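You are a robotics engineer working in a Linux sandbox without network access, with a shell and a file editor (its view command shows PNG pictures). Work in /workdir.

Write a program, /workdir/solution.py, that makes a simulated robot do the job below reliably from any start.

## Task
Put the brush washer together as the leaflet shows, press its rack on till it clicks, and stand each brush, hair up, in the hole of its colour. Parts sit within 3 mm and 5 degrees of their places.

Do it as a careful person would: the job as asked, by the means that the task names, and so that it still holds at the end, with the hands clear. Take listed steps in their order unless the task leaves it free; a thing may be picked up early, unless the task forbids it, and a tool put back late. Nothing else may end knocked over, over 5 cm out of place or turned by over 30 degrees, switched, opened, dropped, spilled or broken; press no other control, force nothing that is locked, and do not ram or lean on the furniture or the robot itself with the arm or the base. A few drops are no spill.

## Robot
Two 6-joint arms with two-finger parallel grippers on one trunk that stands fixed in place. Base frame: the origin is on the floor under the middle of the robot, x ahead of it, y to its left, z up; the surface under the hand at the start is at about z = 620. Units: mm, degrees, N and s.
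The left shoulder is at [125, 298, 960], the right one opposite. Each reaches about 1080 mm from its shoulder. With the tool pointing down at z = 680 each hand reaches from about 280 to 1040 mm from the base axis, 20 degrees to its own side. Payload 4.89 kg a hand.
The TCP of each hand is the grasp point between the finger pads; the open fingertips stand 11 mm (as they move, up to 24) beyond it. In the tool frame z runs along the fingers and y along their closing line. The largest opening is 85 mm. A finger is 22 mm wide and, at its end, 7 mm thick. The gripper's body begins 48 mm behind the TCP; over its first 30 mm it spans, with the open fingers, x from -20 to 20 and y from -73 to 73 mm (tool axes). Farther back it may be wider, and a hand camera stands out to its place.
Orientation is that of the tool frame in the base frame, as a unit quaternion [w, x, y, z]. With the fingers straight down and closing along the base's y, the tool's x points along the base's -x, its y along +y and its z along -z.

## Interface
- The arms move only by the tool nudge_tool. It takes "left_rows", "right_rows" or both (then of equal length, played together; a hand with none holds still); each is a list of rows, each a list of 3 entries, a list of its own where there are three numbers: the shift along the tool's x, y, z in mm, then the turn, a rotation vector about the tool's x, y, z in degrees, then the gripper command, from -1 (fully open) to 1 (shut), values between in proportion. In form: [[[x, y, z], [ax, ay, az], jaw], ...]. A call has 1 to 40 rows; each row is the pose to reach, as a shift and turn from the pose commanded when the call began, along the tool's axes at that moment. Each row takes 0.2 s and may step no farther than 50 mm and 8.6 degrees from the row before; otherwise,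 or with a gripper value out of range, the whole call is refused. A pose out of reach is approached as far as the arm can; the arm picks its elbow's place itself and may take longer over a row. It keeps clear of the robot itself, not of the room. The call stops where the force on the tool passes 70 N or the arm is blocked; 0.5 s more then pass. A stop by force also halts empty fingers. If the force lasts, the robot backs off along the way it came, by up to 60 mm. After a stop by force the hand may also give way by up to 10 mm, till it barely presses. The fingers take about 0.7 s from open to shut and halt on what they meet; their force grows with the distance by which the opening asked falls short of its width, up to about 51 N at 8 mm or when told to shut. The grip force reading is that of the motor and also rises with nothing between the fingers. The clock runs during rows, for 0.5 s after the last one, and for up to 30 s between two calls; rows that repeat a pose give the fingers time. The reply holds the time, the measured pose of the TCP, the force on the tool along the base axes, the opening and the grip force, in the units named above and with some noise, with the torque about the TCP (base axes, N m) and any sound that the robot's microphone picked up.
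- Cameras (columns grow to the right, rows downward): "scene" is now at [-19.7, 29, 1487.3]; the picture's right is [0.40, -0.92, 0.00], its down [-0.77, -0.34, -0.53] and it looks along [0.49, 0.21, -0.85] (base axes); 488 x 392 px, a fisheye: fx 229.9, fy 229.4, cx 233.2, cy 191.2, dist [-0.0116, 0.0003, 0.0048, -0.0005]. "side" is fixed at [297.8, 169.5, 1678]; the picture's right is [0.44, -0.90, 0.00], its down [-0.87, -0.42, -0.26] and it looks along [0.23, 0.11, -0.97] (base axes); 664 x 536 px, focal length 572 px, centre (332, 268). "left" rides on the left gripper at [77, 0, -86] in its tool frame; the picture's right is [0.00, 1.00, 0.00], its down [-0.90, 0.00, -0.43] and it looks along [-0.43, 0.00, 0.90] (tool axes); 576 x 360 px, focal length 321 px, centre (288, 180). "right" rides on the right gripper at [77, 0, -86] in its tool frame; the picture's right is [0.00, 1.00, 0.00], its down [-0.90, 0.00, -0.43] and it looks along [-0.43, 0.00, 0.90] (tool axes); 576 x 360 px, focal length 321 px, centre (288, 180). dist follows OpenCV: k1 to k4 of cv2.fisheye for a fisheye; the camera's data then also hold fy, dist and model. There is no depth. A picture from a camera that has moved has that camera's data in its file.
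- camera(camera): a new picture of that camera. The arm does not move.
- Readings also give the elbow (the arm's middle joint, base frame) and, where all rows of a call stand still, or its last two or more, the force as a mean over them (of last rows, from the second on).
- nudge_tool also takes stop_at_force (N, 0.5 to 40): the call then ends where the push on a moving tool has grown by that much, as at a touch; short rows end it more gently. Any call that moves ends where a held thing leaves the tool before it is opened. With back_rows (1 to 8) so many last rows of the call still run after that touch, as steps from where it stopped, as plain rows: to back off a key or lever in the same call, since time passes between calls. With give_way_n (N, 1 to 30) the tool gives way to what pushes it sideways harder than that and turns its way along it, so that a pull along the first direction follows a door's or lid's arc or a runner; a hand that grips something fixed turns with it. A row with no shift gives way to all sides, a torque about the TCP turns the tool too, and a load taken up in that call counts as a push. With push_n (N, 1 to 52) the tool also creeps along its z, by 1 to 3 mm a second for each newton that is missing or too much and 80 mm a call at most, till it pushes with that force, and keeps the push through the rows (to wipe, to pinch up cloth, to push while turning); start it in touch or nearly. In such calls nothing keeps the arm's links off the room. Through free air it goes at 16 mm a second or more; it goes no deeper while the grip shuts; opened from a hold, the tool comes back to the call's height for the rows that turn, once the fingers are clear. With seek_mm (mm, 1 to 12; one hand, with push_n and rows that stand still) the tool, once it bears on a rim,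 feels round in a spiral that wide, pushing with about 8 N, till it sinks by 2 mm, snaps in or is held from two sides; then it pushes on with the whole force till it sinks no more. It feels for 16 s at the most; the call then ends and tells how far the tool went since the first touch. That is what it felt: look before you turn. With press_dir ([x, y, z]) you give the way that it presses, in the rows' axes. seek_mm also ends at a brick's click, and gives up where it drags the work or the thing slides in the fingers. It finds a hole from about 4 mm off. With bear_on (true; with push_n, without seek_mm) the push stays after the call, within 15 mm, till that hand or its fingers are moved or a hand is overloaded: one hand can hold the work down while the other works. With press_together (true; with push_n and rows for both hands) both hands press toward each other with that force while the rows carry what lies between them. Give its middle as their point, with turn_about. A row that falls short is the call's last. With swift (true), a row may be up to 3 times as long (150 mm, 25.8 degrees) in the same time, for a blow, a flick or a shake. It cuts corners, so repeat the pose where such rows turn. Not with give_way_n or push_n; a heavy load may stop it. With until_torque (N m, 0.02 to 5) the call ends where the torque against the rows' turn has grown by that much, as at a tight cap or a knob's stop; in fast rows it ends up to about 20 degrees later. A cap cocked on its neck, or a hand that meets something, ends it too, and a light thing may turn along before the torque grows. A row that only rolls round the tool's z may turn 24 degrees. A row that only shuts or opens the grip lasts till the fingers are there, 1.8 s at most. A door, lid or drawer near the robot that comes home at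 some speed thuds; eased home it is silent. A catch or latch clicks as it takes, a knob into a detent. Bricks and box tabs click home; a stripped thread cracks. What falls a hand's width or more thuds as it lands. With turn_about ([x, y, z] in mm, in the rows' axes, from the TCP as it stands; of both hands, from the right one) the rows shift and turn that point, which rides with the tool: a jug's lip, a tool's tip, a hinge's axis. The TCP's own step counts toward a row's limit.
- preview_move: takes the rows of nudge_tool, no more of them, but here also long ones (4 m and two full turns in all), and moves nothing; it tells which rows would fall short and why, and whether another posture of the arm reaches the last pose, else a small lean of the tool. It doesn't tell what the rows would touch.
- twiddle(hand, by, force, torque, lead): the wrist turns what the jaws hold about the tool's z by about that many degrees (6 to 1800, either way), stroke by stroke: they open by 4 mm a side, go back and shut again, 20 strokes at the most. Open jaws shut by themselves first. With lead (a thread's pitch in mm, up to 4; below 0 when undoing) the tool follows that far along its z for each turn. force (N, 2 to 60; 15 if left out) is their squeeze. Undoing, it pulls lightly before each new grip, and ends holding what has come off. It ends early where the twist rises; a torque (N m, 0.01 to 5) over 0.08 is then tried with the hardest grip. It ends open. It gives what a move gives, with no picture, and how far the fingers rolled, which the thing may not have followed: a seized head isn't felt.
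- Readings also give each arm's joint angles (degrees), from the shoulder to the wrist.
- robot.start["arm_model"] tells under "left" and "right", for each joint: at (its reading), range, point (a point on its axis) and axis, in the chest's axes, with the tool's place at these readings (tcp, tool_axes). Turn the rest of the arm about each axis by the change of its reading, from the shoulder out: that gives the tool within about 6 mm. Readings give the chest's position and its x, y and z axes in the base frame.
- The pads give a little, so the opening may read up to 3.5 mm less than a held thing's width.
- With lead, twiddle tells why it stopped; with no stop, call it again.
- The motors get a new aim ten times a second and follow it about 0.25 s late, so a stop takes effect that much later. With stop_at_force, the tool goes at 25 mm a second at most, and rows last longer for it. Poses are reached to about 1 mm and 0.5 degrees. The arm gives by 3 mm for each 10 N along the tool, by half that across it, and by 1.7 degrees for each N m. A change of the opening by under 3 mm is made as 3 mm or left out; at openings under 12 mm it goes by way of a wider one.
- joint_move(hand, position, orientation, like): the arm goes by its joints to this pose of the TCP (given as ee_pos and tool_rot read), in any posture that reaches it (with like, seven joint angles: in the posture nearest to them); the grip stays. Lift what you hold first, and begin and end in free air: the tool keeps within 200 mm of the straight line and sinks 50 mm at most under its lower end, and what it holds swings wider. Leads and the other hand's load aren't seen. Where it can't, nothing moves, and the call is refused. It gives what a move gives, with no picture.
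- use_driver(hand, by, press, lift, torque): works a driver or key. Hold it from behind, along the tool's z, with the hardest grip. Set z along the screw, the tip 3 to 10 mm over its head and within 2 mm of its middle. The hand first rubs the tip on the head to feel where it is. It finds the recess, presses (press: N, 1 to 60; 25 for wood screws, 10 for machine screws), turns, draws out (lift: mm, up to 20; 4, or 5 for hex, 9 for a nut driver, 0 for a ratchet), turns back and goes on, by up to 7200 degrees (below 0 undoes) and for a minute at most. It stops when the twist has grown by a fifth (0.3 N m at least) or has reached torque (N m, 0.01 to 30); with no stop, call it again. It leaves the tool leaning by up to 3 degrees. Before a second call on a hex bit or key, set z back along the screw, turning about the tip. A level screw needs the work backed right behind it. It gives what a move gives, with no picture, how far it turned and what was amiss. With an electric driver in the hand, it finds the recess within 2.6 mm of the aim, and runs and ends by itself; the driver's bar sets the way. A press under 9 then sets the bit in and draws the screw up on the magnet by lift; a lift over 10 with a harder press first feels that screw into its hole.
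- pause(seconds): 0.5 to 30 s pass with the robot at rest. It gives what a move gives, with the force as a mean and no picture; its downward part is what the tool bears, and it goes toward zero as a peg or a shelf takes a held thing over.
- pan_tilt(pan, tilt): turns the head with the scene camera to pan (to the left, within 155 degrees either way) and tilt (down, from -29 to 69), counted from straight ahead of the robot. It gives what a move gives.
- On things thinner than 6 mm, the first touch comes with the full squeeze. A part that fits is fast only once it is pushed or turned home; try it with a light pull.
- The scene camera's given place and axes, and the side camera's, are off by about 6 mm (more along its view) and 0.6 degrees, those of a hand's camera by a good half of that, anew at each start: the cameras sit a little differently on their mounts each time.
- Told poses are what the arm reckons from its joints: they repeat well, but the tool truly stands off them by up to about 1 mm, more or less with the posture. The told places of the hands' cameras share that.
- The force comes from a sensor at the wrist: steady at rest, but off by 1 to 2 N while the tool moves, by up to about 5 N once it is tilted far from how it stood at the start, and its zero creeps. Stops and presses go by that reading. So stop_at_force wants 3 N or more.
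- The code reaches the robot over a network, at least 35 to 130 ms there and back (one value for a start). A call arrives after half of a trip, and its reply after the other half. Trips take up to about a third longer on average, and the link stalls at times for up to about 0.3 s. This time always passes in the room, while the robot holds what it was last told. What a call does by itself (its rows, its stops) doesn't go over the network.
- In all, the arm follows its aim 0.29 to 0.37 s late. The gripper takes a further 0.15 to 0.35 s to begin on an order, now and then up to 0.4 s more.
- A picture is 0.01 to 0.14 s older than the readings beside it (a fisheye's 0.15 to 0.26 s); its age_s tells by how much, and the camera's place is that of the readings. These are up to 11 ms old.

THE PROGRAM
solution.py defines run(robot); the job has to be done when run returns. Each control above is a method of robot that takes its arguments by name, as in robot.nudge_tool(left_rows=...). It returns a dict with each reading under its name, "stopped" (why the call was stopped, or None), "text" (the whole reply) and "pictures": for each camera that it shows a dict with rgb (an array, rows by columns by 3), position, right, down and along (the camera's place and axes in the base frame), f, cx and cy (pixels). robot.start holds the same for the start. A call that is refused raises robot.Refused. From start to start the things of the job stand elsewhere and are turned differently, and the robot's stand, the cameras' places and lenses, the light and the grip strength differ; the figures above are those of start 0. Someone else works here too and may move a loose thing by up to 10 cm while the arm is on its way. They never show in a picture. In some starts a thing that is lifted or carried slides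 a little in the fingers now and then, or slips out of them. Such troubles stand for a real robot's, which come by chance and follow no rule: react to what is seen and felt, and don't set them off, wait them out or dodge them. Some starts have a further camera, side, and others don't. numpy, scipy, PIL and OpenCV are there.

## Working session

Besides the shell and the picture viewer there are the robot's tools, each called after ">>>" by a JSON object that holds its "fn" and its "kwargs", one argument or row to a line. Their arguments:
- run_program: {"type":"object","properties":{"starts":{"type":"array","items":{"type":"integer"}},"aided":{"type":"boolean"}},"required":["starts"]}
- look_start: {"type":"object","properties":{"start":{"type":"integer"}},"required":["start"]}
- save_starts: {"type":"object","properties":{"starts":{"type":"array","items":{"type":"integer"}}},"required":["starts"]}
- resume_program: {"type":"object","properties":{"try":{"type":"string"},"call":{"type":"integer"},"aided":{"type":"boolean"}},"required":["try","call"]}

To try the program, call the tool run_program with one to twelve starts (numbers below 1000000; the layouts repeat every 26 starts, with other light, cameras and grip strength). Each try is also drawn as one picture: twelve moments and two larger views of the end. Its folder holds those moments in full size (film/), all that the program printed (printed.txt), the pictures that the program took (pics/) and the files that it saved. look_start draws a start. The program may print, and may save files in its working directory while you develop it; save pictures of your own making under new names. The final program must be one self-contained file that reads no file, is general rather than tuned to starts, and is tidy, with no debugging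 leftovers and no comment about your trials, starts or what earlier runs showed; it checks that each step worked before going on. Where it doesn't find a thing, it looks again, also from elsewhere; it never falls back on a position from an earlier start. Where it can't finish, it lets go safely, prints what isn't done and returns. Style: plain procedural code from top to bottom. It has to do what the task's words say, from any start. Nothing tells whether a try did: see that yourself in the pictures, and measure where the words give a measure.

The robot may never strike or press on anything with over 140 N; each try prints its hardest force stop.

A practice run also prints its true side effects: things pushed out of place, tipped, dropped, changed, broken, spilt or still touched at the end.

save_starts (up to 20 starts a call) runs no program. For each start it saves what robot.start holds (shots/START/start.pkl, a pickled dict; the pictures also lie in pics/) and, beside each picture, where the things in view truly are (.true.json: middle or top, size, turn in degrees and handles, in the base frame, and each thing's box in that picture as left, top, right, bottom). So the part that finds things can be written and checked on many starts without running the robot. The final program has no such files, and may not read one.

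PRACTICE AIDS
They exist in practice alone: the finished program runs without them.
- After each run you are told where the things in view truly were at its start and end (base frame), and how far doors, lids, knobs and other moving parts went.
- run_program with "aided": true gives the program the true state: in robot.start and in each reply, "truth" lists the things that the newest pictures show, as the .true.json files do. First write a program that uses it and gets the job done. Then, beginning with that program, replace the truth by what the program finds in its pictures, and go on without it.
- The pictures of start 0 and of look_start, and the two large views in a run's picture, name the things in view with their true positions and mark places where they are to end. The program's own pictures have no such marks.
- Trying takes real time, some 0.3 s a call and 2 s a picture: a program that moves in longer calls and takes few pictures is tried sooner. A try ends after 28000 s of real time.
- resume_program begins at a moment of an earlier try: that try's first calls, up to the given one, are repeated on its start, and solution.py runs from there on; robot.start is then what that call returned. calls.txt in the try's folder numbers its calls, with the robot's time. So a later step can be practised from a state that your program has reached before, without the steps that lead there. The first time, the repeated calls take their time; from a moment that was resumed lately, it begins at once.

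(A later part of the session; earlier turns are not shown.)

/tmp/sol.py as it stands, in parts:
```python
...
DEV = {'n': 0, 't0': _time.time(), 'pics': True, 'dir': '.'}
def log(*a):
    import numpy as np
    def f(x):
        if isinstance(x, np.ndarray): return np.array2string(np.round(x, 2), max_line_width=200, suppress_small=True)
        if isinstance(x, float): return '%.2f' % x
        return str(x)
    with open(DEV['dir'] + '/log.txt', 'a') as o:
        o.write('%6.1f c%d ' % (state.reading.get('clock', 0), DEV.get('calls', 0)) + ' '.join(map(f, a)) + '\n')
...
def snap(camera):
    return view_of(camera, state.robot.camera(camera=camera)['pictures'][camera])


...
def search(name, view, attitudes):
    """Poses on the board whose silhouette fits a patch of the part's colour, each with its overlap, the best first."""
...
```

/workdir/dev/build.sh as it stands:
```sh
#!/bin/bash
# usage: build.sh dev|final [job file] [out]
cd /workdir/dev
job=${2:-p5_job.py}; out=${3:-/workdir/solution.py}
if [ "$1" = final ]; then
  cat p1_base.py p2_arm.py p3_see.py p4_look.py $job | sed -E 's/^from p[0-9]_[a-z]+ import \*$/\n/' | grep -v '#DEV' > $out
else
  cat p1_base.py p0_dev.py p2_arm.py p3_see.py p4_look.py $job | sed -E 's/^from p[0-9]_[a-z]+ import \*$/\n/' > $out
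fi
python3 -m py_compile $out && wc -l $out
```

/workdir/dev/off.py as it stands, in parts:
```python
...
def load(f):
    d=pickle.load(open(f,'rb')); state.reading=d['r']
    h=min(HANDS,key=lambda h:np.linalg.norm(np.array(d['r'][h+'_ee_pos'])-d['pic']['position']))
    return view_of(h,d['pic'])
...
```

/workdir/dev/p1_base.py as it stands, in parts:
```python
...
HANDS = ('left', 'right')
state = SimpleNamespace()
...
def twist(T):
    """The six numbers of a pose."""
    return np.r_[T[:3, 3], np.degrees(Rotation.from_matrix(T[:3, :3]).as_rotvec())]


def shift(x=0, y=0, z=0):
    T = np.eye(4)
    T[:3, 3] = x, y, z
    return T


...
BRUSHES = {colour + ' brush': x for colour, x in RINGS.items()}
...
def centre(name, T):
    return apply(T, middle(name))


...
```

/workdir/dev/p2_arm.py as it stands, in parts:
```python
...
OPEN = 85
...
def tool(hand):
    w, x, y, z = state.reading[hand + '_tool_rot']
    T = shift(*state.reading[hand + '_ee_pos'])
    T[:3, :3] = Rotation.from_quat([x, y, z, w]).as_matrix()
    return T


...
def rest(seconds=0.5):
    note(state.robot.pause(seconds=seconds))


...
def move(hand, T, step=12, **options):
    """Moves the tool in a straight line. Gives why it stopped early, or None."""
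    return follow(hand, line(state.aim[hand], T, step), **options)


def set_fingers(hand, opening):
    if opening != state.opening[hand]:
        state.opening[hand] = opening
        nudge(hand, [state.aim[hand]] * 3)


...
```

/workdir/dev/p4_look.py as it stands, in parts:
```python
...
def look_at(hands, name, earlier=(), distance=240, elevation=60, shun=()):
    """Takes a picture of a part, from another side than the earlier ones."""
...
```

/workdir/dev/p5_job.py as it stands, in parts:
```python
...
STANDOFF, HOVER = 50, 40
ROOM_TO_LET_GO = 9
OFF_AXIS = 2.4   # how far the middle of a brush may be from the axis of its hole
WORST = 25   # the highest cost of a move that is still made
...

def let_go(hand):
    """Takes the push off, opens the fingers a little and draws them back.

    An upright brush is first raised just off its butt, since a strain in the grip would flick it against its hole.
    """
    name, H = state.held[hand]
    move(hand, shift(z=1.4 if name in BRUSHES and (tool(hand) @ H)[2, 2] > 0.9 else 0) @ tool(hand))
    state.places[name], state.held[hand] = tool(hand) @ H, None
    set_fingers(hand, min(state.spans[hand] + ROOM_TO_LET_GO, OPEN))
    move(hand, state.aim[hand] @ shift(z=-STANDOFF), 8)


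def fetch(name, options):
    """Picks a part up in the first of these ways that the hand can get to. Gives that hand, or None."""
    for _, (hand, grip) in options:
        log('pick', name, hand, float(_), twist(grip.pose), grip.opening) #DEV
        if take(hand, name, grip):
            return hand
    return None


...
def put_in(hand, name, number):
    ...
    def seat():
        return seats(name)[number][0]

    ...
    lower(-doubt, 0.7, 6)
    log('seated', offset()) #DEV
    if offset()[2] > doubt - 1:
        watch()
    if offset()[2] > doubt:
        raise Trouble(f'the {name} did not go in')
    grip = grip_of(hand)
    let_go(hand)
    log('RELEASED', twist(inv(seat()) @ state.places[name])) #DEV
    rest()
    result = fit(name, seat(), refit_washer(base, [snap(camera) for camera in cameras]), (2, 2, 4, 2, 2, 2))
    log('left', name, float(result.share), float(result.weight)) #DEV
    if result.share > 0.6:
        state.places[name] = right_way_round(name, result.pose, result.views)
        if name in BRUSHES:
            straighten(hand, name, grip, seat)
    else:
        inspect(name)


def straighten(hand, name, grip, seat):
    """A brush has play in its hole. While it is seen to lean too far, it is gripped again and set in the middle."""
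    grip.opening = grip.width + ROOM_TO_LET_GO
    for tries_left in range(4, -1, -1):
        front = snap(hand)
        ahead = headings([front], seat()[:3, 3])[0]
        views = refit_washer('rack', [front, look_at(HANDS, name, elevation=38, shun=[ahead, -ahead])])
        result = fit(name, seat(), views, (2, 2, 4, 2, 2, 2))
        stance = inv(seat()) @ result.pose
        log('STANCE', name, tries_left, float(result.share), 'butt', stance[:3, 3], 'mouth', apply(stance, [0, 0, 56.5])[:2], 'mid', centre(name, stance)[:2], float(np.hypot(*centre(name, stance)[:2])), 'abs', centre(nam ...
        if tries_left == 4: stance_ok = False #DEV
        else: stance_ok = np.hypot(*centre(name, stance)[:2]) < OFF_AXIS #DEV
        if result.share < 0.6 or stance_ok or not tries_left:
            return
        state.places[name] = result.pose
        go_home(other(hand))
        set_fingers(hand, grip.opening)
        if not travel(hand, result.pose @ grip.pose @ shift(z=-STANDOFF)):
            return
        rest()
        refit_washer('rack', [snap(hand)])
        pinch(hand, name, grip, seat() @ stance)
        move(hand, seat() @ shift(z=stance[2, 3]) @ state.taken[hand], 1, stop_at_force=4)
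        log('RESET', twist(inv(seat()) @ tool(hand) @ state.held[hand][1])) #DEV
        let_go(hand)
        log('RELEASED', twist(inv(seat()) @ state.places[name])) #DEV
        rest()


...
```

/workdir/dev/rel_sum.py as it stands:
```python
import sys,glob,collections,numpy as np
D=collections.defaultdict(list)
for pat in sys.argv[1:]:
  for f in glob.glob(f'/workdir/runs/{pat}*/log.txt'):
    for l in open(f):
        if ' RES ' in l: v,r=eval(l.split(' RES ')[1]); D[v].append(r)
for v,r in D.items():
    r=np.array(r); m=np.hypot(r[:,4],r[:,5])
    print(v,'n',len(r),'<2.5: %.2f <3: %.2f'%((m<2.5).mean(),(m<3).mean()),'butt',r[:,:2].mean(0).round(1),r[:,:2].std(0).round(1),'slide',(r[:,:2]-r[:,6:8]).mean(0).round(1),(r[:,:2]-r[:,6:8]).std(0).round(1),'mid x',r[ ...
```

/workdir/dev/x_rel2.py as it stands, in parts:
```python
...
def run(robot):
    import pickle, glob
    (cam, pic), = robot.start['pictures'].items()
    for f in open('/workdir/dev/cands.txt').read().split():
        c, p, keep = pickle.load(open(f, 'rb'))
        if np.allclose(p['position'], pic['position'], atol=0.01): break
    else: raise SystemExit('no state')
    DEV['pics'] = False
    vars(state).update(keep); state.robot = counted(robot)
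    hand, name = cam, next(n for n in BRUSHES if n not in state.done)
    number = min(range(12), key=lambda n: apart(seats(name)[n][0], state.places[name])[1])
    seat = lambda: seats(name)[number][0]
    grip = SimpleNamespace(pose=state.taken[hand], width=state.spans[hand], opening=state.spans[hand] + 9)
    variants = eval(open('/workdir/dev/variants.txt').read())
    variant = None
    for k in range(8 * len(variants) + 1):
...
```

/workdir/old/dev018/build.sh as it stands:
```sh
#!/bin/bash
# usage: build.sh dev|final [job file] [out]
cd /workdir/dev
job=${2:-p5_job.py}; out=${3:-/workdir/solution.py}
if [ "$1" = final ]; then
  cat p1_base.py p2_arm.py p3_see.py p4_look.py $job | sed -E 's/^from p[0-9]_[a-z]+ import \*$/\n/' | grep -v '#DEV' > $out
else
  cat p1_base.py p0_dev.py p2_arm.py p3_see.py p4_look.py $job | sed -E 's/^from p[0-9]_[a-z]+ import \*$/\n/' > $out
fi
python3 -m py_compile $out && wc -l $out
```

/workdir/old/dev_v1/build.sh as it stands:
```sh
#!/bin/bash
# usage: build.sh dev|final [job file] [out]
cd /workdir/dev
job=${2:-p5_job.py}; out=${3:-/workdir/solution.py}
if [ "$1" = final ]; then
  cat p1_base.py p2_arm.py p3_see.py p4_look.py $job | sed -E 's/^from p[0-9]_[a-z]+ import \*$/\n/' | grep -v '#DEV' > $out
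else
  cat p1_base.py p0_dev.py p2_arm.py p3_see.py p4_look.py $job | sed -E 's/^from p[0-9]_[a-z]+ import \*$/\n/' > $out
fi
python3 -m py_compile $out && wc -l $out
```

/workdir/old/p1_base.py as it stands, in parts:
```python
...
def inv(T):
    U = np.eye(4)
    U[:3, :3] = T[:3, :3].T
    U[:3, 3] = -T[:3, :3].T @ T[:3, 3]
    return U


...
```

```bash
cd /workdir && python3 - <<'E'
p='dev/x_rel2.py'; s=open(p).read()
a=s.index("    (cam, pic), = robot.start"); b=s.index("    DEV['pics'] = False")
s=s[:a]+'''    cands = [pickle.load(open(f, 'rb')) for f in open('/workdir/dev/cands.txt').read().split()]
    pics = robot.start['pictures']
    gap = lambda c: np.linalg.norm(np.subtract(c[1]['position'], pics[c[0]]['position'] if c[0] in pics else 1e6))
    cam, pic, keep = min(cands, key=gap); log('match', list(pics), [float(gap(c)) for c in cands])
'''+s[b:]
open(p,'w').write(s)
E
dev/build.sh dev x_rel2.py
```

```text
2066 /workdir/solution.py
```

>>> {"fn": "resume_program", "kwargs": {
  "try": "035_start344",
  "call": 433
}}

```text
start 344: the program crashed; ended at 1075 s after 0 calls; force stops 0; side effects: none; picture: runs/038_start344/film.png
truly, at the start (base frame, mm): long divider middle [718.0, 240.0, 672.0], turned -180.0 degrees; short divider middle [633.0, 240.0, 672.0], turned -90.0 degrees; scrub plate middle [636.0, 396.0, 670.0], turned -9.0 degrees; wiper comb middle [503.0, 312.0, 644.0], turned -141.0 degrees; flat wash brush middle [606.0, -271.0, 649.0], turned -90.0 degrees; stippling brush middle [605.0, -209.0, 649.0], turned -90.0 degrees; pointed brush middle [606.0, -331.0, 649.0], turned -90.0 degrees; brush rack middle [797.0, -316.0, 646.0], turned -4.0 degrees; brush basin middle [638.0, 0.0, 664.0],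 turned -90.0 degrees
truly, at the end (base frame, mm): long divider middle [608.0, -3.0, 674.0], turned -90.0 degrees; short divider middle [608.0, -52.0, 674.0], turned -90.0 degrees; scrub plate middle [608.0, 54.0, 675.0], turned -90.0 degrees; wiper comb middle [609.0, 44.0, 702.0], turned 90.0 degrees; flat wash brush middle [720.0, 50.0, 740.0], turned -79.0 degrees; stippling brush middle [721.0, 0.0, 740.0], turned -101.0 degrees; pointed brush middle [606.0, -331.0, 649.0], turned -90.0 degrees; brush rack middle [721.0, -1.0, 667.0], turned -90.0 degrees; brush basin middle [638.0, 0.0, 664.0], turned -90.0 degrees; washer parts board middle [638.0, 0.0, 635.0], turned -90.0 degrees; top plan chest drawer middle [719.0, 0.0, 532.0], slid to 0.0 (shut 0.0, open 613.0); brush washer leaflet middle [953.0, 29.0, 753.0], turned -79.0 degrees; second plan chest drawer middle [719.0, 0.0, 431.0], slid to 0.0 (shut 0.0, open 613.0)
truly, parts that move: top plan chest drawer slides from 0 (shut) to 613 (open) mm: 0 at the start, 0 to 0 on the way, 0 at the end; second plan chest drawer slides from 0 (shut) to 613 (open) mm: 0 at the start, 0 to 0 on the way, 0 at the end
Traceback (most recent call last):
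  File "solution.py", line 2032, in run
    cam, pic, keep = min(cands, key=gap); log('match', list(pics), [float(gap(c)) for c in cands])
                                          ~~~^^^^^^^^^^^^^^^^^^^^^^^^^^^^^^^^^^^^^^^^^^^^^^^^^^^^^
  File "solution.py", line 242, in log
    o.write('%6.1f c%d ' % (state.reading.get('clock', 0), DEV.get('calls', 0)) + ' '.join(map(f, a)) + '\n')
                            ^^^^^^^^^^^^^
AttributeError: 'types.SimpleNamespace' object has no attribute 'reading'
```

```bash
cd /workdir && head -1 runs/038*/log.txt; python3 dev/rel_sum.py 038
```

```text
(no output)
```

```bash
cd /workdir && sed -i "s/; log('match', list(pics), \[float(gap(c)) for c in cands\])/; print('match', list(pics), [round(float(gap(c)), 2) for c in cands])/" dev/x_rel2.py && dev/build.sh dev x_rel2.py
```

```text
2066 /workdir/solution.py
```

>>> {"fn": "resume_program", "kwargs": {
  "try": "035_start344",
  "call": 433
}}

```text
start 344: the program ran to its end; ended at 2999 s after 934 calls; force stops 0; side effects: none; picture: runs/039_start344/film.png
truly, at the start (base frame, mm): long divider middle [718.0, 240.0, 672.0], turned -180.0 degrees; short divider middle [633.0, 240.0, 672.0], turned -90.0 degrees; scrub plate middle [636.0, 396.0, 670.0], turned -9.0 degrees; wiper comb middle [503.0, 312.0, 644.0], turned -141.0 degrees; flat wash brush middle [606.0, -271.0, 649.0], turned -90.0 degrees; stippling brush middle [605.0, -209.0, 649.0], turned -90.0 degrees; pointed brush middle [606.0, -331.0, 649.0], turned -90.0 degrees; brush rack middle [797.0, -316.0, 646.0], turned -4.0 degrees; brush basin middle [638.0, 0.0, 664.0], turned -90.0 degrees
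truly, at the end (base frame, mm): long divider middle [608.0, -3.0, 674.0], turned -90.0 degrees; short divider middle [608.0, -52.0, 674.0], turned -90.0 degrees; scrub plate middle [608.0, 54.0, 675.0], turned -90.0 degrees; wiper comb middle [609.0, 44.0, 702.0], turned 90.0 degrees; flat wash brush middle [720.0, 50.0, 740.0], turned -79.0 degrees; stippling brush middle [721.0, -1.0, 740.0], turned -101.0 degrees; pointed brush middle [606.0, -331.0, 649.0], turned -90.0 degrees; brush rack middle [721.0, -1.0, 667.0], turned -90.0 degrees; brush basin middle [638.0, -1.0, 664.0], turned -90.0 degrees; washer parts board middle [638.0, 0.0, 635.0], turned -90.0 degrees; top plan chest drawer middle [719.0, 0.0, 532.0], slid to 0.0 (shut 0.0, open 613.0); brush washer leaflet middle [953.0, 29.0, 753.0], turned -79.0 degrees; second plan chest drawer middle [719.0, 0.0, 431.0], slid to 0.0 (shut 0.0, open 613.0)
truly, parts that move: top plan chest drawer slides from 0 (shut) to 613 (open) mm: 0 at the start, 0 to 0 on the way, 0 at the end; second plan chest drawer slides from 0 (shut) to 613 (open) mm: 0 at the start, 0 to 0 on the way, 0 at the end; third plan chest drawer slides from 0 (shut) to 613 (open) mm: 0 at the start, 0 to 0 on the way, 0 at the end
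match ['right'] [70.65, 0.35, 152.69]
```

```bash
cd /workdir && python3 dev/rel_sum.py 039
```

```text
(0.8, 1.4, (9,)) n 8 <2.5: 0.50 <3: 0.50 butt [-0.9 -0.4] [0.3 0.4] slide [-0.1 -0.4] [0.5 0.3] mid x -0.5 [0.3 1.  1.3 1.5 3.2 3.5 3.6 4.3]
(0.8, 1.4, (2, 9)) n 8 <2.5: 0.88 <3: 1.00 butt [-0.5 -0.3] [0.8 0.4] slide [ 0.4 -0.3] [0.6 0.2] mid x -0.6 [0.3 0.7 0.8 1.3 1.3 1.6 2.1 2.5]
(0.8, 0, (2, 9)) n 8 <2.5: 0.75 <3: 0.88 butt [-0.8 -0.5] [0.7 0.6] slide [-0.  -0.4] [0.9 0.4] mid x -0.4 [0.5 0.9 1.3 1.4 1.4 2.4 2.7 3.7]
(0.8, 1.4, (-2.5, 1, 9)) n 8 <2.5: 0.75 <3: 0.88 butt [-0.4 -0.3] [0.3 0.3] slide [ 0.2 -0.3] [0.4 0.3] mid x 0.8 [0.4 0.6 0.7 1.2 1.4 1.5 2.7 3.2]
(0.8, 4, (9,)) n 8 <2.5: 0.50 <3: 0.50 butt [-0.6 -0.4] [0.5 0.3] slide [ 0.1 -0.4] [0.4 0.4] mid x 0.0 [0.7 0.9 1.2 1.4 3.2 3.5 3.6 3.8]
(0.8, 0, (-2.5, 1, 9)) n 8 <2.5: 0.50 <3: 0.88 butt [-0.5 -0.2] [0.8 0.3] slide [ 0.3 -0.3] [0.8 0.4] mid x -1.6 [0.7 1.1 1.2 1.2 2.5 2.7 2.7 3.2]
```

```bash
cd /workdir && echo "[(0.8,1.4,(2,9)), (0.8,1.4,(1,9)), (0.4,1.4,(1,9)), (0.4,1.4,(2,9)), (0.6,1.4,(1,4,9))]" > dev/variants.txt
```

```text
(no output)
```

>>> {"fn": "resume_program", "kwargs": {
  "try": "035_start341",
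  "call": 325
}}

```text
start 341: the program ran to its end; ended at 2651 s after 800 calls; force stops 0; side effects: none; picture: runs/040_start341/film.png
truly, at the start (base frame, mm): long divider middle [668.0, 140.0, 672.0], turned 180.0 degrees; short divider middle [583.0, 140.0, 672.0], turned -90.0 degrees; scrub plate middle [655.0, 305.0, 670.0], turned 125.0 degrees; wiper comb middle [424.0, 101.0, 644.0], turned -9.0 degrees; flat wash brush middle [555.0, -371.0, 649.0], turned -90.0 degrees; stippling brush middle [555.0, -309.0, 649.0], turned -90.0 degrees; pointed brush middle [555.0, -431.0, 649.0], turned -90.0 degrees; brush rack middle [502.0, -491.0, 646.0], turned 172.0 degrees; brush basin middle [588.0, -100.0, 664.0], turned -90.0 degrees; washer parts board middle [588.0, -100.0, 635.0], turned -90.0 degrees
truly, at the end (base frame, mm): long divider middle [558.0, -103.0, 674.0], turned -90.0 degrees; short divider middle [558.0, -153.0, 674.0], turned 89.0 degrees; scrub plate middle [557.0, -47.0, 675.0], turned -90.0 degrees; wiper comb middle [558.0, -56.0, 702.0], turned -90.0 degrees; flat wash brush middle [668.0, -49.0, 740.0], turned -79.0 degrees; stippling brush middle [555.0, -309.0, 649.0], turned -90.0 degrees; pointed brush middle [555.0, -431.0, 649.0], turned -90.0 degrees; brush rack middle [671.0, -101.0, 667.0], turned -90.0 degrees; brush basin middle [588.0, -101.0, 664.0], turned -90.0 degrees; washer parts board middle [588.0, -100.0, 635.0], turned -90.0 degrees; top plan chest drawer middle [669.0, -100.0, 532.0], slid to 0.0 (shut 0.0, open 613.0); brush washer leaflet middle [907.0, -43.0, 753.0], turned -84.0 degrees; second plan chest drawer middle [669.0, -100.0, 431.0], slid to 0.0 (shut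 0.0, open 613.0)
truly, parts that move: top plan chest drawer slides from 0 (shut) to 613 (open) mm: 0 at the start, 0 to 0 on the way, 0 at the end; second plan chest drawer slides from 0 (shut) to 613 (open) mm: 0 at the start, 0 to 0 on the way, 0 at the end; third plan chest drawer slides from 0 (shut) to 613 (open) mm: 0 at the start, 0 to 0 on the way, 0 at the end
match ['right'] [0.1, 70.43, 117.02]
```

>>> {"fn": "resume_program", "kwargs": {
  "try": "035_start347",
  "call": 564
}}

```text
start 347: the program ran to its end; ended at 3278 s after 800 calls; force stops 0; side effects: none; picture: runs/041_start347/film.png
truly, at the start (base frame, mm): long divider middle [718.0, 140.0, 672.0], turned -180.0 degrees; short divider middle [633.0, 140.0, 672.0], turned -90.0 degrees; scrub plate middle [601.0, 304.0, 670.0], turned 85.0 degrees; wiper comb middle [492.0, 34.0, 644.0], turned -179.0 degrees; flat wash brush middle [606.0, -371.0, 649.0], turned -90.0 degrees; stippling brush middle [605.0, -309.0, 649.0], turned -90.0 degrees; pointed brush middle [606.0, -431.0, 649.0], turned -90.0 degrees; brush rack middle [801.0, -456.0, 646.0], turned -127.0 degrees; brush basin middle [638.0, -100.0, 664.0], turned -90.0 degrees; washer parts board middle [638.0, -100.0, 635.0], turned -90.0 degrees
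truly, at the end (base frame, mm): long divider middle [608.0, -103.0, 674.0], turned -90.0 degrees; short divider middle [609.0, -152.0, 674.0], turned -90.0 degrees; scrub plate middle [608.0, -46.0, 675.0], turned -89.0 degrees; wiper comb middle [609.0, -55.0, 702.0], turned 90.0 degrees; flat wash brush middle [722.0, -48.0, 740.0], turned -78.0 degrees; stippling brush middle [722.0, -100.0, 740.0], turned -101.0 degrees; pointed brush middle [721.0, -152.0, 740.0], turned -78.0 degrees; brush rack middle [722.0, -100.0, 667.0], turned -90.0 degrees; brush basin middle [639.0, -100.0, 664.0], turned -90.0 degrees; washer parts board middle [638.0, -100.0, 635.0], turned -90.0 degrees; brush washer leaflet middle [928.0, -90.0, 753.0], turned -90.0 degrees; top plan chest drawer middle [719.0, -100.0, 532.0], slid to 0.0 (shut 0.0, open 613.0); second plan chest drawer middle [719.0, -100.0, 431.0], slid to 0.0 (shut 0.0, open 613.0)
truly, parts that move: top plan chest drawer slides from 0 (shut) to 613 (open) mm: 0 at the start, 0 to 0 on the way, 0 at the end; second plan chest drawer slides from 0 (shut) to 613 (open) mm: 0 at the start, 0 to 0 on the way, 0 at the end; third plan chest drawer slides from 0 (shut) to 613 (open) mm: 0 at the start, 0 to 0 on the way, 0 at the end
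match ['right'] [117.21, 152.58, 0.14]
```

```bash
cd /workdir && python3 dev/rel_sum.py 040; python3 dev/rel_sum.py 041
```

```text
(0.8, 1.4, (2, 9)) n 8 <2.5: 0.50 <3: 0.75 butt [-0.4  0.4] [0.8 0.5] slide [0.4 0.5] [0.9 0.1] mid x 0.3 [0.8 1.3 1.5 2.3 2.9 2.9 3.2 5.1]
(0.8, 1.4, (1, 9)) n 8 <2.5: 0.38 <3: 0.62 butt [-0.2  0.1] [0.8 0.4] slide [ 0.4 -0. ] [0.7 0.4] mid x 0.4 [1.5 1.7 2.1 2.6 2.9 3.1 3.1 3.2]
(0.4, 1.4, (1, 9)) n 8 <2.5: 0.62 <3: 0.88 butt [-0.   0.5] [0.4 0.3] slide [0.4 0.3] [0.2 0.1] mid x -1.2 [1.2 1.2 1.5 2.3 2.4 2.5 2.9 3.1]
(0.4, 1.4, (2, 9)) n 8 <2.5: 0.62 <3: 0.88 butt [0.  0.3] [0.6 0.5] slide [0.4 0.1] [0.7 0.3] mid x -1.1 [1.7 2.2 2.3 2.4 2.4 2.6 2.8 3.9]
(0.6, 1.4, (1, 4, 9)) n 8 <2.5: 0.62 <3: 0.88 butt [-0.4  0.6] [0.4 0.3] slide [0.4 0.3] [0.5 0.4] mid x 0.3 [1.4 1.8 2.1 2.2 2.3 2.9 3.  3.2]
(0.8, 1.4, (2, 9)) n 8 <2.5: 0.75 <3: 0.75 butt [-0.8 -0.4] [0.6 0.5] slide [ 0.1 -0.2] [0.7 0.5] mid x 0.8 [0.7 0.8 0.9 1.2 1.5 2.1 3.4 4.5]
(0.8, 1.4, (1, 9)) n 8 <2.5: 0.62 <3: 0.62 butt [-0.8 -0.5] [0.4 0.5] slide [-0.  -0.4] [0.3 0.4] mid x 0.6 [0.8 1.1 1.1 1.3 1.6 3.  3.  3.6]
(0.4, 1.4, (1, 9)) n 8 <2.5: 0.75 <3: 0.88 butt [-0.3  0. ] [0.3 0.2] slide [ 0.3 -0.2] [0.6 0.3] mid x -0.0 [1.  1.8 2.1 2.1 2.4 2.5 3.  3.2]
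(0.4, 1.4, (2, 9)) n 8 <2.5: 0.75 <3: 0.88 butt [-0.2 -0.5] [0.4 0.6] slide [ 0.2 -0.2] [0.5 0.5] mid x 0.7 [0.8 0.8 0.9 1.1 1.7 1.9 3.  4.1]
(0.6, 1.4, (1, 4, 9)) n 8 <2.5: 0.50 <3: 0.50 butt [-0.1  0.2] [0.5 0.6] slide [0.7 0. ] [0.4 0.6] mid x 0.1 [0.5 1.1 1.3 1.7 3.  3.3 3.4 3.5]
```

```bash
cd /workdir && python3 - <<'E'
p='dev/p5_job.py'; s=open(p).read()
a=s.index('def let_go(hand):'); b=s.index('def fetch(name, options):')
s=s[:a]+'''def let_go(hand):
    """Takes the push off, opens the fingers a little and draws them back.

    An upright brush topples against its hole at the least flick. It is first eased off its butt, and the fingers
    part by just a gap, which keeps it upright until it stands still.
    """
    name, H = state.held[hand]
    upright = name in BRUSHES and (tool(hand) @ H)[2, 2] > 0.9
    move(hand, shift(z=0.8 * upright) @ tool(hand) @ shift(z=-0.8 * upright))
    state.places[name], state.held[hand] = tool(hand) @ H, None
    for room in (1.5, ROOM_TO_LET_GO) if upright else [ROOM_TO_LET_GO]:
        set_fingers(hand, min(state.spans[hand] + room, OPEN))
    move(hand, state.aim[hand] @ shift(z=-STANDOFF), 8)


'''+s[b:]
s=s.replace("""        if tries_left == 4: stance_ok = False #DEV
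        else: stance_ok = np.hypot(*centre(name, stance)[:2]) < OFF_AXIS #DEV
        if result.share < 0.6 or stance_ok or not tries_left:
            return
""","""        if result.share < 0.6 or np.hypot(*centre(name, stance)[:2]) < OFF_AXIS or not tries_left:
            return
""")
s=s.replace("for tries_left in range(4, -1, -1):","for tries_left in range(7, -1, -1):")
s=s.replace("OFF_AXIS = 2.4 ","OFF_AXIS = 2.5 ")
open(p,'w').write(s)
E
sed -n '/^def straighten/,/^def press_rack/p' dev/p5_job.py | grep -v '#DEV'; dev/build.sh dev; grep -E "STANCE" runs/035_start354/log.txt | head -2 | cut -c1-60; grep -B12 -m1 "STANCE red" runs/035_start354/log.txt | grep -E "fit|look" | cut -c1-150
```

```text
def straighten(hand, name, grip, seat):
    """A brush has play in its hole. While it is seen to lean too far, it is gripped again and set in the middle."""
    grip.opening = grip.width + ROOM_TO_LET_GO
    for tries_left in range(7, -1, -1):
        front = snap(hand)
        ahead = headings([front], seat()[:3, 3])[0]
        views = refit_washer('rack', [front, look_at(HANDS, name, elevation=38, shun=[ahead, -ahead])])
        result = fit(name, seat(), views, (2, 2, 4, 2, 2, 2))
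        stance = inv(seat()) @ result.pose
        if result.share < 0.6 or np.hypot(*centre(name, stance)[:2]) < OFF_AXIS or not tries_left:
            return
        state.places[name] = result.pose
        go_home(other(hand))
        set_fingers(hand, grip.opening)
        if not travel(hand, result.pose @ grip.pose @ shift(z=-STANDOFF)):
            return
        rest()
        refit_washer('rack', [snap(hand)])
        pinch(hand, name, grip, seat() @ stance)
        move(hand, seat() @ shift(z=stance[2, 3]) @ state.taken[hand], 1, stop_at_force=4)
        let_go(hand)
        rest()


def press_rack():
2040 /workdir/solution.py
1022.4 c368 STANCE red brush 4 0.63 butt [0.57 3.81 0.91] mo
1069.5 c388 STANCE red brush 3 0.77 butt [ 0.02 -2.06 -2.35]
1022.4 c367 look left red brush 240
1022.4 c368   fit 272 rack 2 share 0.95 w 91 x [ 0.   -0.02 -0.   -0.02 -0.02  0.05] at [472.87 545.36 636.     0.29   0.05 -45.26]
1022.4 c368   fit 273 red brush 2 share 0.63 w 21 x [-3.13  1.06  0.81  1.61 -2.18  0.05] at [ 438.53  579.16  642.53   -1.57   -2.67 -135.19]
```

View /workdir/runs/035_start354/f273.jpg

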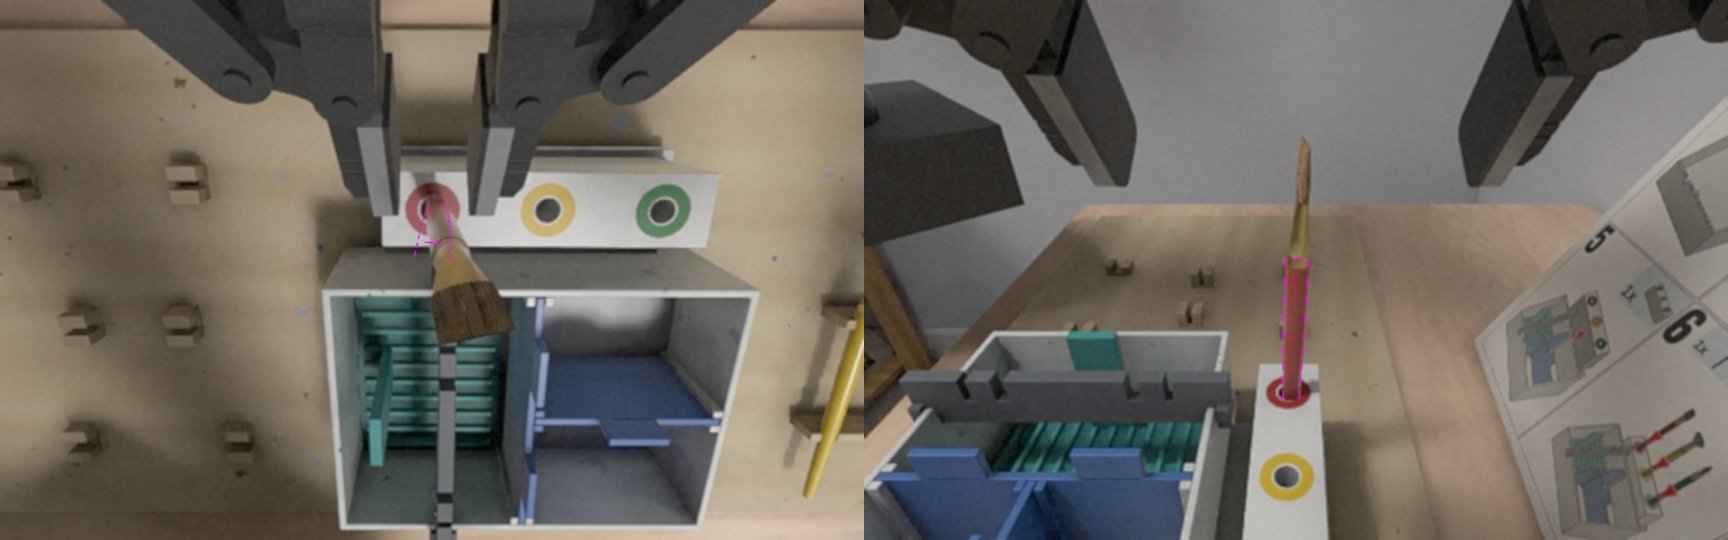

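```bash
cd /workdir && python3 - <<'E'
p='dev/p5_job.py'; s=open(p).read()
s=s.replace("        front = snap(hand)\n","        front = look_at(HANDS, name, elevation=38)\n")
s=s.replace("""        log('RELEASED', twist(inv(seat()) @ state.places[name])) #DEV
        rest()


def press_rack""","""        log('RELEASED', twist(inv(seat()) @ state.places[name])) #DEV


def press_rack""")
open(p,'w').write(s)
E
dev/build.sh dev
cat > dev/stance.sh <<'E'
#!/bin/bash
# usage: stance.sh run
for d in /workdir/runs/$1_*; do echo -n "${d##*start}: "; grep STANCE $d/log.txt | python3 -c "
import sys,re
print(' | '.join('%s%s sh%s %s a%.0f'%(m[1][0],m[2],m[3],m[4],float(m[5])) for l in sys.stdin for m in [re.search(r'STANCE (\w+) brush (\d) (\S+) .*\] (\S+) abs.*ang (\S+)',l)]))"; done
E
chmod +x dev/stance.sh
```

```text
2039 /workdir/solution.py
```

>>> {"fn": "run_program", "kwargs": {
  "starts": [357,380,383,367,372]
}}

```text
start 357: the program ran to its end; ended at 661 s after 216 calls; force stops 0; side effects: washer short divider is still touched; picture: runs/042_start357/film.png
truly, at the start (base frame, mm): long divider middle [301.0, 714.0, 672.0], turned -135.0 degrees; short divider middle [241.0, 653.0, 672.0], turned -45.0 degrees; scrub plate middle [68.0, 710.0, 670.0], turned -53.0 degrees; wiper comb middle [228.0, 479.0, 644.0], turned 46.0 degrees; flat wash brush middle [583.0, 273.0, 649.0], turned -45.0 degrees; stippling brush middle [540.0, 317.0, 649.0], turned -45.0 degrees; pointed brush middle [626.0, 231.0, 649.0], turned -45.0 degrees; brush rack middle [785.0, 381.0, 643.0], turned -27.0 degrees
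truly, at the end (base frame, mm): long divider middle [398.0, 463.0, 674.0], turned -44.0 degrees; short divider middle [201.0, 768.0, 722.0], turned 75.0 degrees; scrub plate middle [69.0, 710.0, 670.0], turned -53.0 degrees; wiper comb middle [228.0, 479.0, 644.0], turned 46.0 degrees; flat wash brush middle [583.0, 273.0, 649.0], turned -45.0 degrees; stippling brush middle [540.0, 317.0, 649.0], turned -45.0 degrees; pointed brush middle [626.0, 231.0, 649.0], turned -45.0 degrees; brush rack middle [785.0, 381.0, 643.0], turned -27.0 degrees; brush basin middle [417.0, 486.0, 664.0], turned -44.0 degrees; washer parts board middle [415.0, 488.0, 635.0], turned -45.0 degrees; dryer switch middle [565.0, -733.0, 798.0], slid to 0.0 (shut 0.0, open 12.0); top plan chest drawer middle [472.0, 545.0, 532.0], slid to 0.0 (shut 0.0, open 613.0); brush washer leaflet middle [641.0, 725.0, 753.0], turned -40.0 degrees; second plan chest drawer middle [472.0, 545.0, 431.0], slid to 0.0 (shut 0.0, open 613.0); hair dryer middle [548.0, -773.0, 778.0], turned -135.0 degrees
truly, parts that move: top plan chest drawer slides from 0 (shut) to 613 (open) mm: 0 at the start, 0 to 0 on the way, 0 at the end; second plan chest drawer slides from 0 (shut) to 613 (open) mm: 0 at the start, 0 to 0 on the way, 0 at the end; third plan chest drawer slides from 0 (shut) to 613 (open) mm: 0 at the start, 0 to 0 on the way, 0 at the end; dryer switch slides from 0 (shut) to 12 (open) mm: 0 at the start, 0 to 0 on the way, 0 at the end
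Trying again, since the short divider slipped out of the fingers.
Trying again, since the short divider was not gripped.
Trying again, since there was no free place for the short divider.
Trying again, since there was no free place for the short divider.
Trying again, since there was no free place for the short divider.
Trying again, since there was no free place for the short divider.
Trying again, since there was no free place for the short divider.
Trying again, since there was no free place for the short divider.
Trying again, since there was no free place for the short divider.
Trying again, since there was no free place for the short divider.
Stopping, since the short divider could not be put in its place.
While clearing the hands, there was no free place for the short divider.
While clearing the hands, there was no free place for the short divider.
Not in place: short divider, scrub plate, comb, rack, red brush, yellow brush, green brush.

start 380: the program ran to its end; ended at 1367 s after 478 calls; force stops 0; side effects: none; picture: runs/042_start380/film.png
truly, at the start (base frame, mm): long divider middle [301.0, 714.0, 672.0], turned -135.0 degrees; short divider middle [241.0, 653.0, 672.0], turned -45.0 degrees; scrub plate middle [167.0, 770.0, 670.0], turned -45.0 degrees; wiper comb middle [78.0, 785.0, 640.0], turned 132.0 degrees; flat wash brush middle [583.0, 273.0, 649.0], turned -45.0 degrees; stippling brush middle [540.0, 317.0, 649.0], turned -45.0 degrees; pointed brush middle [626.0, 231.0, 649.0], turned -45.0 degrees; brush rack middle [755.0, 254.0, 646.0], turned 22.0 degrees
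truly, at the end (base frame, mm): long divider middle [395.0, 464.0, 674.0], turned -45.0 degrees; short divider middle [429.0, 429.0, 674.0], turned 135.0 degrees; scrub plate middle [354.0, 504.0, 675.0], turned -45.0 degrees; wiper comb middle [361.0, 498.0, 702.0], turned 135.0 degrees; flat wash brush middle [438.0, 582.0, 740.0], turned 55.0 degrees; stippling brush middle [475.0, 543.0, 740.0], turned -60.0 degrees; pointed brush middle [508.0, 507.0, 740.0], turned -35.0 degrees; brush rack middle [473.0, 545.0, 667.0], turned -45.0 degrees; dryer switch middle [565.0, -733.0, 798.0], slid to 0.0 (shut 0.0, open 12.0); hair dryer middle [548.0, -773.0, 778.0], turned -135.0 degrees
truly, parts that move: top plan chest drawer slides from 0 (shut) to 613 (open) mm: 0 at the start, 0 to 0 on the way, 0 at the end; second plan chest drawer slides from 0 (shut) to 613 (open) mm: 0 at the start, 0 to 0 on the way, 0 at the end; third plan chest drawer slides from 0 (shut) to 613 (open) mm: 0 at the start, 0 to 0 on the way, 0 at the end; dryer switch slides from 0 (shut) to 12 (open) mm: 0 at the start, 0 to 0 on the way, 0 at the end
The washer is assembled and the brushes stand in it.

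start 383: the program ran to its end; ended at 2318 s after 823 calls; force stops 0; side effects: none; picture: runs/042_start383/film.png
truly, at the start (base frame, mm): long divider middle [301.0, 714.0, 672.0], turned -135.0 degrees; short divider middle [241.0, 653.0, 672.0], turned -45.0 degrees; scrub plate middle [68.0, 710.0, 670.0], turned -53.0 degrees; wiper comb middle [228.0, 479.0, 644.0], turned 46.0 degrees; flat wash brush middle [583.0, 273.0, 649.0], turned -45.0 degrees; stippling brush middle [540.0, 317.0, 649.0], turned -45.0 degrees; pointed brush middle [626.0, 231.0, 649.0], turned -45.0 degrees; brush rack middle [785.0, 381.0, 643.0], turned -27.0 degrees
truly, at the end (base frame, mm): long divider middle [395.0, 464.0, 674.0], turned -45.0 degrees; short divider middle [430.0, 429.0, 674.0], turned 135.0 degrees; scrub plate middle [355.0, 504.0, 675.0], turned -44.0 degrees; wiper comb middle [361.0, 497.0, 702.0], turned -45.0 degrees; flat wash brush middle [435.0, 582.0, 740.0], turned 57.0 degrees; stippling brush middle [472.0, 545.0, 740.0], turned -57.0 degrees; pointed brush middle [507.0, 509.0, 740.0], turned -33.0 degrees; brush rack middle [472.0, 546.0, 667.0], turned -44.0 degrees; dryer switch middle [565.0, -733.0, 798.0], slid to 0.0 (shut 0.0, open 12.0); hair dryer middle [548.0, -773.0, 778.0], turned -135.0 degrees
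truly, parts that move: top plan chest drawer slides from 0 (shut) to 613 (open) mm: 0 at the start, 0 to 0 on the way, 0 at the end; second plan chest drawer slides from 0 (shut) to 613 (open) mm: 0 at the start, 0 to 0 on the way, 0 at the end; third plan chest drawer slides from 0 (shut) to 613 (open) mm: 0 at the start, 0 to 0 on the way, 0 at the end; dryer switch slides from 0 (shut) to 12 (open) mm: 0 at the start, 0 to 0 on the way, 0 at the end
Trying again, since the scrub plate found no way in.
Trying again, since the scrub plate could not be made out in the hand.
Trying again, since the scrub plate could not be made out in the hand.
Trying again, since the comb slipped out of the fingers.
Trying again, since the rack slipped out of the fingers.
The washer is assembled and the brushes stand in it.

start 367: the program ran to its end; ended at 1280 s after 482 calls; force stops 0; side effects: none; picture: runs/042_start367/film.png
truly, at the start (base frame, mm): long divider middle [668.0, 140.0, 672.0], turned 180.0 degrees; short divider middle [583.0, 140.0, 672.0], turned -90.0 degrees; scrub plate middle [655.0, 305.0, 670.0], turned 125.0 degrees; wiper comb middle [424.0, 101.0, 644.0], turned -9.0 degrees; flat wash brush middle [555.0, -371.0, 649.0], turned -90.0 degrees; stippling brush middle [555.0, -309.0, 649.0], turned -90.0 degrees; pointed brush middle [555.0, -431.0, 649.0], turned -90.0 degrees; brush rack middle [502.0, -491.0, 646.0], turned 172.0 degrees; brush basin middle [588.0, -100.0, 664.0], turned -90.0 degrees
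truly, at the end (base frame, mm): long divider middle [560.0, -100.0, 674.0], turned -89.0 degrees; short divider middle [561.0, -148.0, 674.0], turned -89.0 degrees; scrub plate middle [559.0, -43.0, 675.0], turned -89.0 degrees; wiper comb middle [560.0, -52.0, 702.0], turned -89.0 degrees; flat wash brush middle [671.0, -43.0, 740.0], turned -77.0 degrees; stippling brush middle [672.0, -95.0, 740.0], turned -100.0 degrees; pointed brush middle [673.0, -147.0, 740.0], turned -78.0 degrees; brush rack middle [673.0, -95.0, 667.0], turned -89.0 degrees
truly, parts that move: top plan chest drawer slides from 0 (shut) to 613 (open) mm: 0 at the start, 0 to 0 on the way, 0 at the end; second plan chest drawer slides from 0 (shut) to 613 (open) mm: 0 at the start, 0 to 0 on the way, 0 at the end; third plan chest drawer slides from 0 (shut) to 613 (open) mm: 0 at the start, 0 to 0 on the way, 0 at the end
Trying again, since the rack could not be made out in the hand.
Trying again, since the right arm was stopped on its way: stopped in row 7 (right hand): the force on the tool changed by as much as was asked; the commanded pose now lies on the row's line, as far along as the tool got.
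The washer is assembled and the brushes stand in it.

start 372: the program ran to its end; ended at 1644 s after 576 calls; force stops 0; side effects: none; picture: runs/042_start372/film.png
truly, at the start (base frame, mm): long divider middle [768.0, 290.0, 672.0], turned 180.0 degrees; short divider middle [683.0, 290.0, 672.0], turned -90.0 degrees; scrub plate middle [758.0, 473.0, 670.0], turned 122.0 degrees; wiper comb middle [501.0, 170.0, 635.0], turned -3.0 degrees; flat wash brush middle [655.0, -221.0, 649.0], turned -90.0 degrees; stippling brush middle [655.0, -159.0, 649.0], turned -90.0 degrees; pointed brush middle [655.0, -281.0, 649.0], turned -90.0 degrees; brush rack middle [787.0, -356.0, 646.0], turned -150.0 degrees; brush basin middle [688.0, 50.0, 664.0], turned -90.0 degrees; brush washer leaflet middle [1013.0, 4.0, 753.0], turned -89.0 degrees; washer parts board middle [688.0, 50.0, 635.0], turned -90.0 degrees
truly, at the end (base frame, mm): long divider middle [658.0, 47.0, 674.0], turned -90.0 degrees; short divider middle [658.0, -2.0, 674.0], turned -90.0 degrees; scrub plate middle [658.0, 104.0, 675.0], turned -90.0 degrees; wiper comb middle [659.0, 94.0, 702.0], turned -90.0 degrees; flat wash brush middle [771.0, 101.0, 740.0], turned -79.0 degrees; stippling brush middle [771.0, 50.0, 740.0], turned -102.0 degrees; pointed brush middle [771.0, -3.0, 740.0], turned -78.0 degrees; brush rack middle [771.0, 50.0, 667.0], turned -90.0 degrees
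truly, parts that move: top plan chest drawer slides from 0 (shut) to 613 (open) mm: 0 at the start, 0 to 0 on the way, 0 at the end; second plan chest drawer slides from 0 (shut) to 613 (open) mm: 0 at the start, 0 to 0 on the way, 0 at the end; third plan chest drawer slides from 0 (shut) to 613 (open) mm: 0 at the start, 0 to 0 on the way, 0 at the end
The washer is assembled and the brushes stand in it.
```

```bash
cd /workdir && ls runs | tail -5; dev/stance.sh 042
```

```text
042_start357
042_start367
042_start372
042_start380
042_start383
357: 
367: r7 sh0.97 1.04 a90 | y7 sh1.00 1.07 a90 | g7 sh0.97 0.54 a90
372: r7 sh0.93 1.98 a89 | y7 sh0.97 0.33 a90 | g7 sh0.94 3.50 a92 | g6 sh0.92 3.76 a90 | g5 sh0.94 0.71 a90
380: r7 sh0.94 1.21 a90 | y7 sh0.96 2.43 a89 | g7 sh0.94 1.54 a59
383: r7 sh0.97 0.76 a89 | y7 sh0.91 0.96 a89 | g7 sh0.97 2.84 a61 | g6 sh0.98 2.00 a90
```

```bash
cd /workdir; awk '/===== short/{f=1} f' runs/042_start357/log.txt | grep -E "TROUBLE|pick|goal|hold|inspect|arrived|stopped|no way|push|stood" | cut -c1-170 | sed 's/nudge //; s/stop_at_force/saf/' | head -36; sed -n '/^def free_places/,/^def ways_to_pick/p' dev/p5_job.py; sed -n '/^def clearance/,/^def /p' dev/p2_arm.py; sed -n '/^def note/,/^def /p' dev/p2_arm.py
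```

```text
 322.8 c111 inspect short divider 1 0.93 [ -5.4  239.81   3.99   0.2   -0.18  90.27]
 342.9 c116 inspect short divider 2 0.92 [ -5.49 240.24   3.08   0.14  -0.12  90.18]
 356.3 c125 pick short divider left 2.13 [   1.31    0.     53.29   -0.   -171.     -0.  ] 22
 390.3 c134 arrived [-0.75 -0.38  0.18  0.1  -0.06 -0.33]
 394.8 c136 goal short divider 0 0.88 1
 401.3 c137 left 35 {'saf': 16} off 146.10 92.60 [-0.5  0.4  0.1] 0.00 [-80. -14. 148. 128.  85.  39.] heard: thud | stopped in row 13 (left hand): the he
 401.3 c137 TROUBLE the short divider slipped out of the fingers
 416.6 c144 inspect short divider 1 0.91 [-59.99 188.19  10.22  88.82  26.87  41.78]
 439.4 c149 inspect short divider 2 0.95 [-60.07 188.12  10.33  88.87  26.81  41.73]
 439.4 c149 pick short divider left 34.77 [ 23.17  16.69  32.4   89.19 -14.13 -14.13] 83
 480.6 c156 arrived [ 0.03 -0.12 -0.06 -0.15 -0.11  0.26]
 483.9 c157 left 3 {} off 6.90 1.10 [-1.  -0.4  1.2] 0.00 [ -70.   35.  156.  184.   88. -162.] stopped in row 1 (left hand): the held thing left the tool; the comm
 487.6 c159 TROUBLE the short divider was not gripped
 496.0 c164 inspect short divider 1 0.95 [-70.03 179.43   1.75  82.26  42.98  42.88]
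 507.3 c168 inspect short divider 2 0.97 [-69.47 179.28   2.55  82.6   42.84  43.  ]
 507.3 c168 pick short divider left 44.17 [  30.54   18.2    32.4   -41.77 -100.84  100.84] 74
 533.3 c175 arrived [-0.07 -0.22  5.07 -0.11  0.29 -0.  ]
 538.2 c178 hold? short divider 1.00 37.40
 538.2 c178 hold short divider [ 0.02  0.17 -0.42 -0.42  0.18  0.19]
 559.7 c181 hold? short divider 1.00 35.40
 559.7 c181 hold short divider [ 0.05  0.17 -0.08 -0.27 -0.21  0.15]
 568.9 c184 stood [  0.4  -10.65   0.06   0.03   0.19   0.16]
 585.3 c191 inspect short divider 1 0.96 [ 27.34 382.79   2.78  87.4   23.25  23.78]
 600.6 c195 inspect short divider 2 0.98 [ 26.8  383.37   2.4   87.88  23.56  23.68]
 600.6 c195 pick short divider left 22.51 [  0.    24.03  78.86  94.83 -94.83  48.32] 39
 625.5 c203 arrived [ 0.34 -0.2   3.65 -0.02 -0.08 -0.08]
 630.0 c206 hold? short divider 1.00 30.23
 630.0 c206 hold short divider [-0.    0.26 -0.31 -0.02  0.05 -0.33]
 630.0 c206 TROUBLE there was no free place for the short divider
 636.0 c207 TROUBLE there was no free place for the short divider
 636.0 c208 hold? short divider 0.99 29.71
 636.0 c208 hold short divider [-0.21  0.22  0.22  0.01  0.31 -0.33]
 636.0 c208 TROUBLE there was no free place for the short divider
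 642.6 c210 hold? short divider 1.00 29.12
 642.6 c210 hold short divider [-0.02  0.24  0.01  0.02  0.18 -0.36]
 642.6 c210 TROUBLE there was no free place for the short divider
def free_places(name, attitudes):
    """Poses in which a part can rest on the board or the table, near where it is and near the basin, with costs."""
    def poses_at(cost, top, F):
        poses = [F @ turn(z=yaw) @ resting(name, attitude) for attitude in attitudes for yaw in range(0, 360, 30)]
        return [(cost, T) for T in poses if inset(apply(T, lattice(SHAPES[name])), top) > 6
                and gap_to_things(carry(shift(z=12) @ T, part_balls(name)), bare) > 9]

    here, bare, spots = centre(name, things(None)[name]), surroundings(without=[name]), []
    for x, y in itertools.product(range(-125, 451, 25), range(-450, 451, 25)):
        on_board = inset(apply(state.board, [x, y, 0]), BOARD[0]) > 0
        F = state.board @ shift(x, y, 0 if on_board else -BOARD_THICKNESS)
        low, high = (gap_to_things(carry(F, np.array([[0, 0, z, 0]])), bare) for z in (25, 90))
        if low > 24:
            detour = np.linalg.norm(F[:2, 3] - here[:2]) / 200 + max(200 - inset(F[:3, 3], TABLE), 0) / 80
            spots.append((detour + (90 - high) / 20 + (not on_board), BOARD[0] if on_board else TABLE, F))
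    spots.sort(key=lambda entry: entry[0])
    return sum(itertools.islice(filter(None, itertools.starmap(poses_at, spots[::3])), 30), [])


def stand_planner(name, attitudes, onward, drop=0):
    """Gives a function that tells, for a hand and a grip, the cost and the pose of a good place to set a part down."""
    places = [(cost, shift(z=drop) @ T) for cost, T in free_places(name, attitudes)]
    bare, known = surroundings(without=[name]), {}

    def best_stand(hand, grip):
        def extra(n):
            T = places[n][1]
            if solve(hand, T @ grip.pose) is None:
                return np.inf
            cost = placing_cost(hand, name, grip, T, HOVER, surroundings(more={name: T}), bare)
            if cost < np.inf and n not in known:
                known[n] = onward(T)
            return cost + known.get(n, 0)

        options = sorted((cost, n) for n, (cost, T) in enumerate(places) if slant(T @ grip.pose) < 70)
        cost, n = next(cheapest(options[:150], extra, 6), (np.inf, None))
        return cost, None if n is None else places[n][1]

    return best_stand


def planners(name):
    """Yields the attitudes in which a part is set down next, with their planner: for no new grip, for one, for two."""
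    def leads_on(attitude, later, onward):
        return any(onward(hand, grip)[0] < np.inf
                   for _, grip in suitable_grips(name, attitude, later) for hand in HANDS)

    stage = UPRIGHT, seat_planner(name)
    for table in (STANDS, LIES):
        yield stage
        attitudes = [attitude for attitude in table.get(name, []) if leads_on(attitude, *stage)]
        if not attitudes:
            return
        stage = attitudes, stand_planner(name, attitudes, lambda T, then=stage: next(
            pick_options(name, T, *then, 3), [np.inf])[0])
    yield stage


def ways_to_pick(name):
def clearance(hand, q, opening, load, world, neighbour):
    """The least gap from the arm to the things, to itself and to the balls of the other arm."""
    if q is None:
        return -np.inf
    base, upper, fore, *outer = arm_balls(hand, q, opening, load)
    tip = np.concatenate(outer)
    moving = np.concatenate([upper[2:], fore, tip])
    return min(gap_to_things(moving, world), gap_between(moving, neighbour),
               gap_between(fore, carry(state.shoulders[hand], FOOT)), gap_between(tip, np.r_[base, upper[:-2]]) - 16,
               gap_between(np.concatenate(outer[2:]), fore) + 20)


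def joint_line(hand, a, b, step):
def note(reading):
    """Takes in a new reading, and notices a click or the loss of a part."""
    state.reading = reading
    state.clicked |= bool(re.search('heard:.*(click|snap)', reading['text']))
    for hand, load in state.held.items():
        if load and (width(hand) < 0.4 * state.spans[hand] or 'left the tool' in (reading['stopped'] or '')):
            state.held[hand], state.aim[hand] = None, tool(hand)
            state.last_seen[load[0]] = centre(load[0], tool(hand) @ load[1])
            raise Trouble(f'the {load[0]} slipped out of the fingers')


def rest(seconds=0.5):
```

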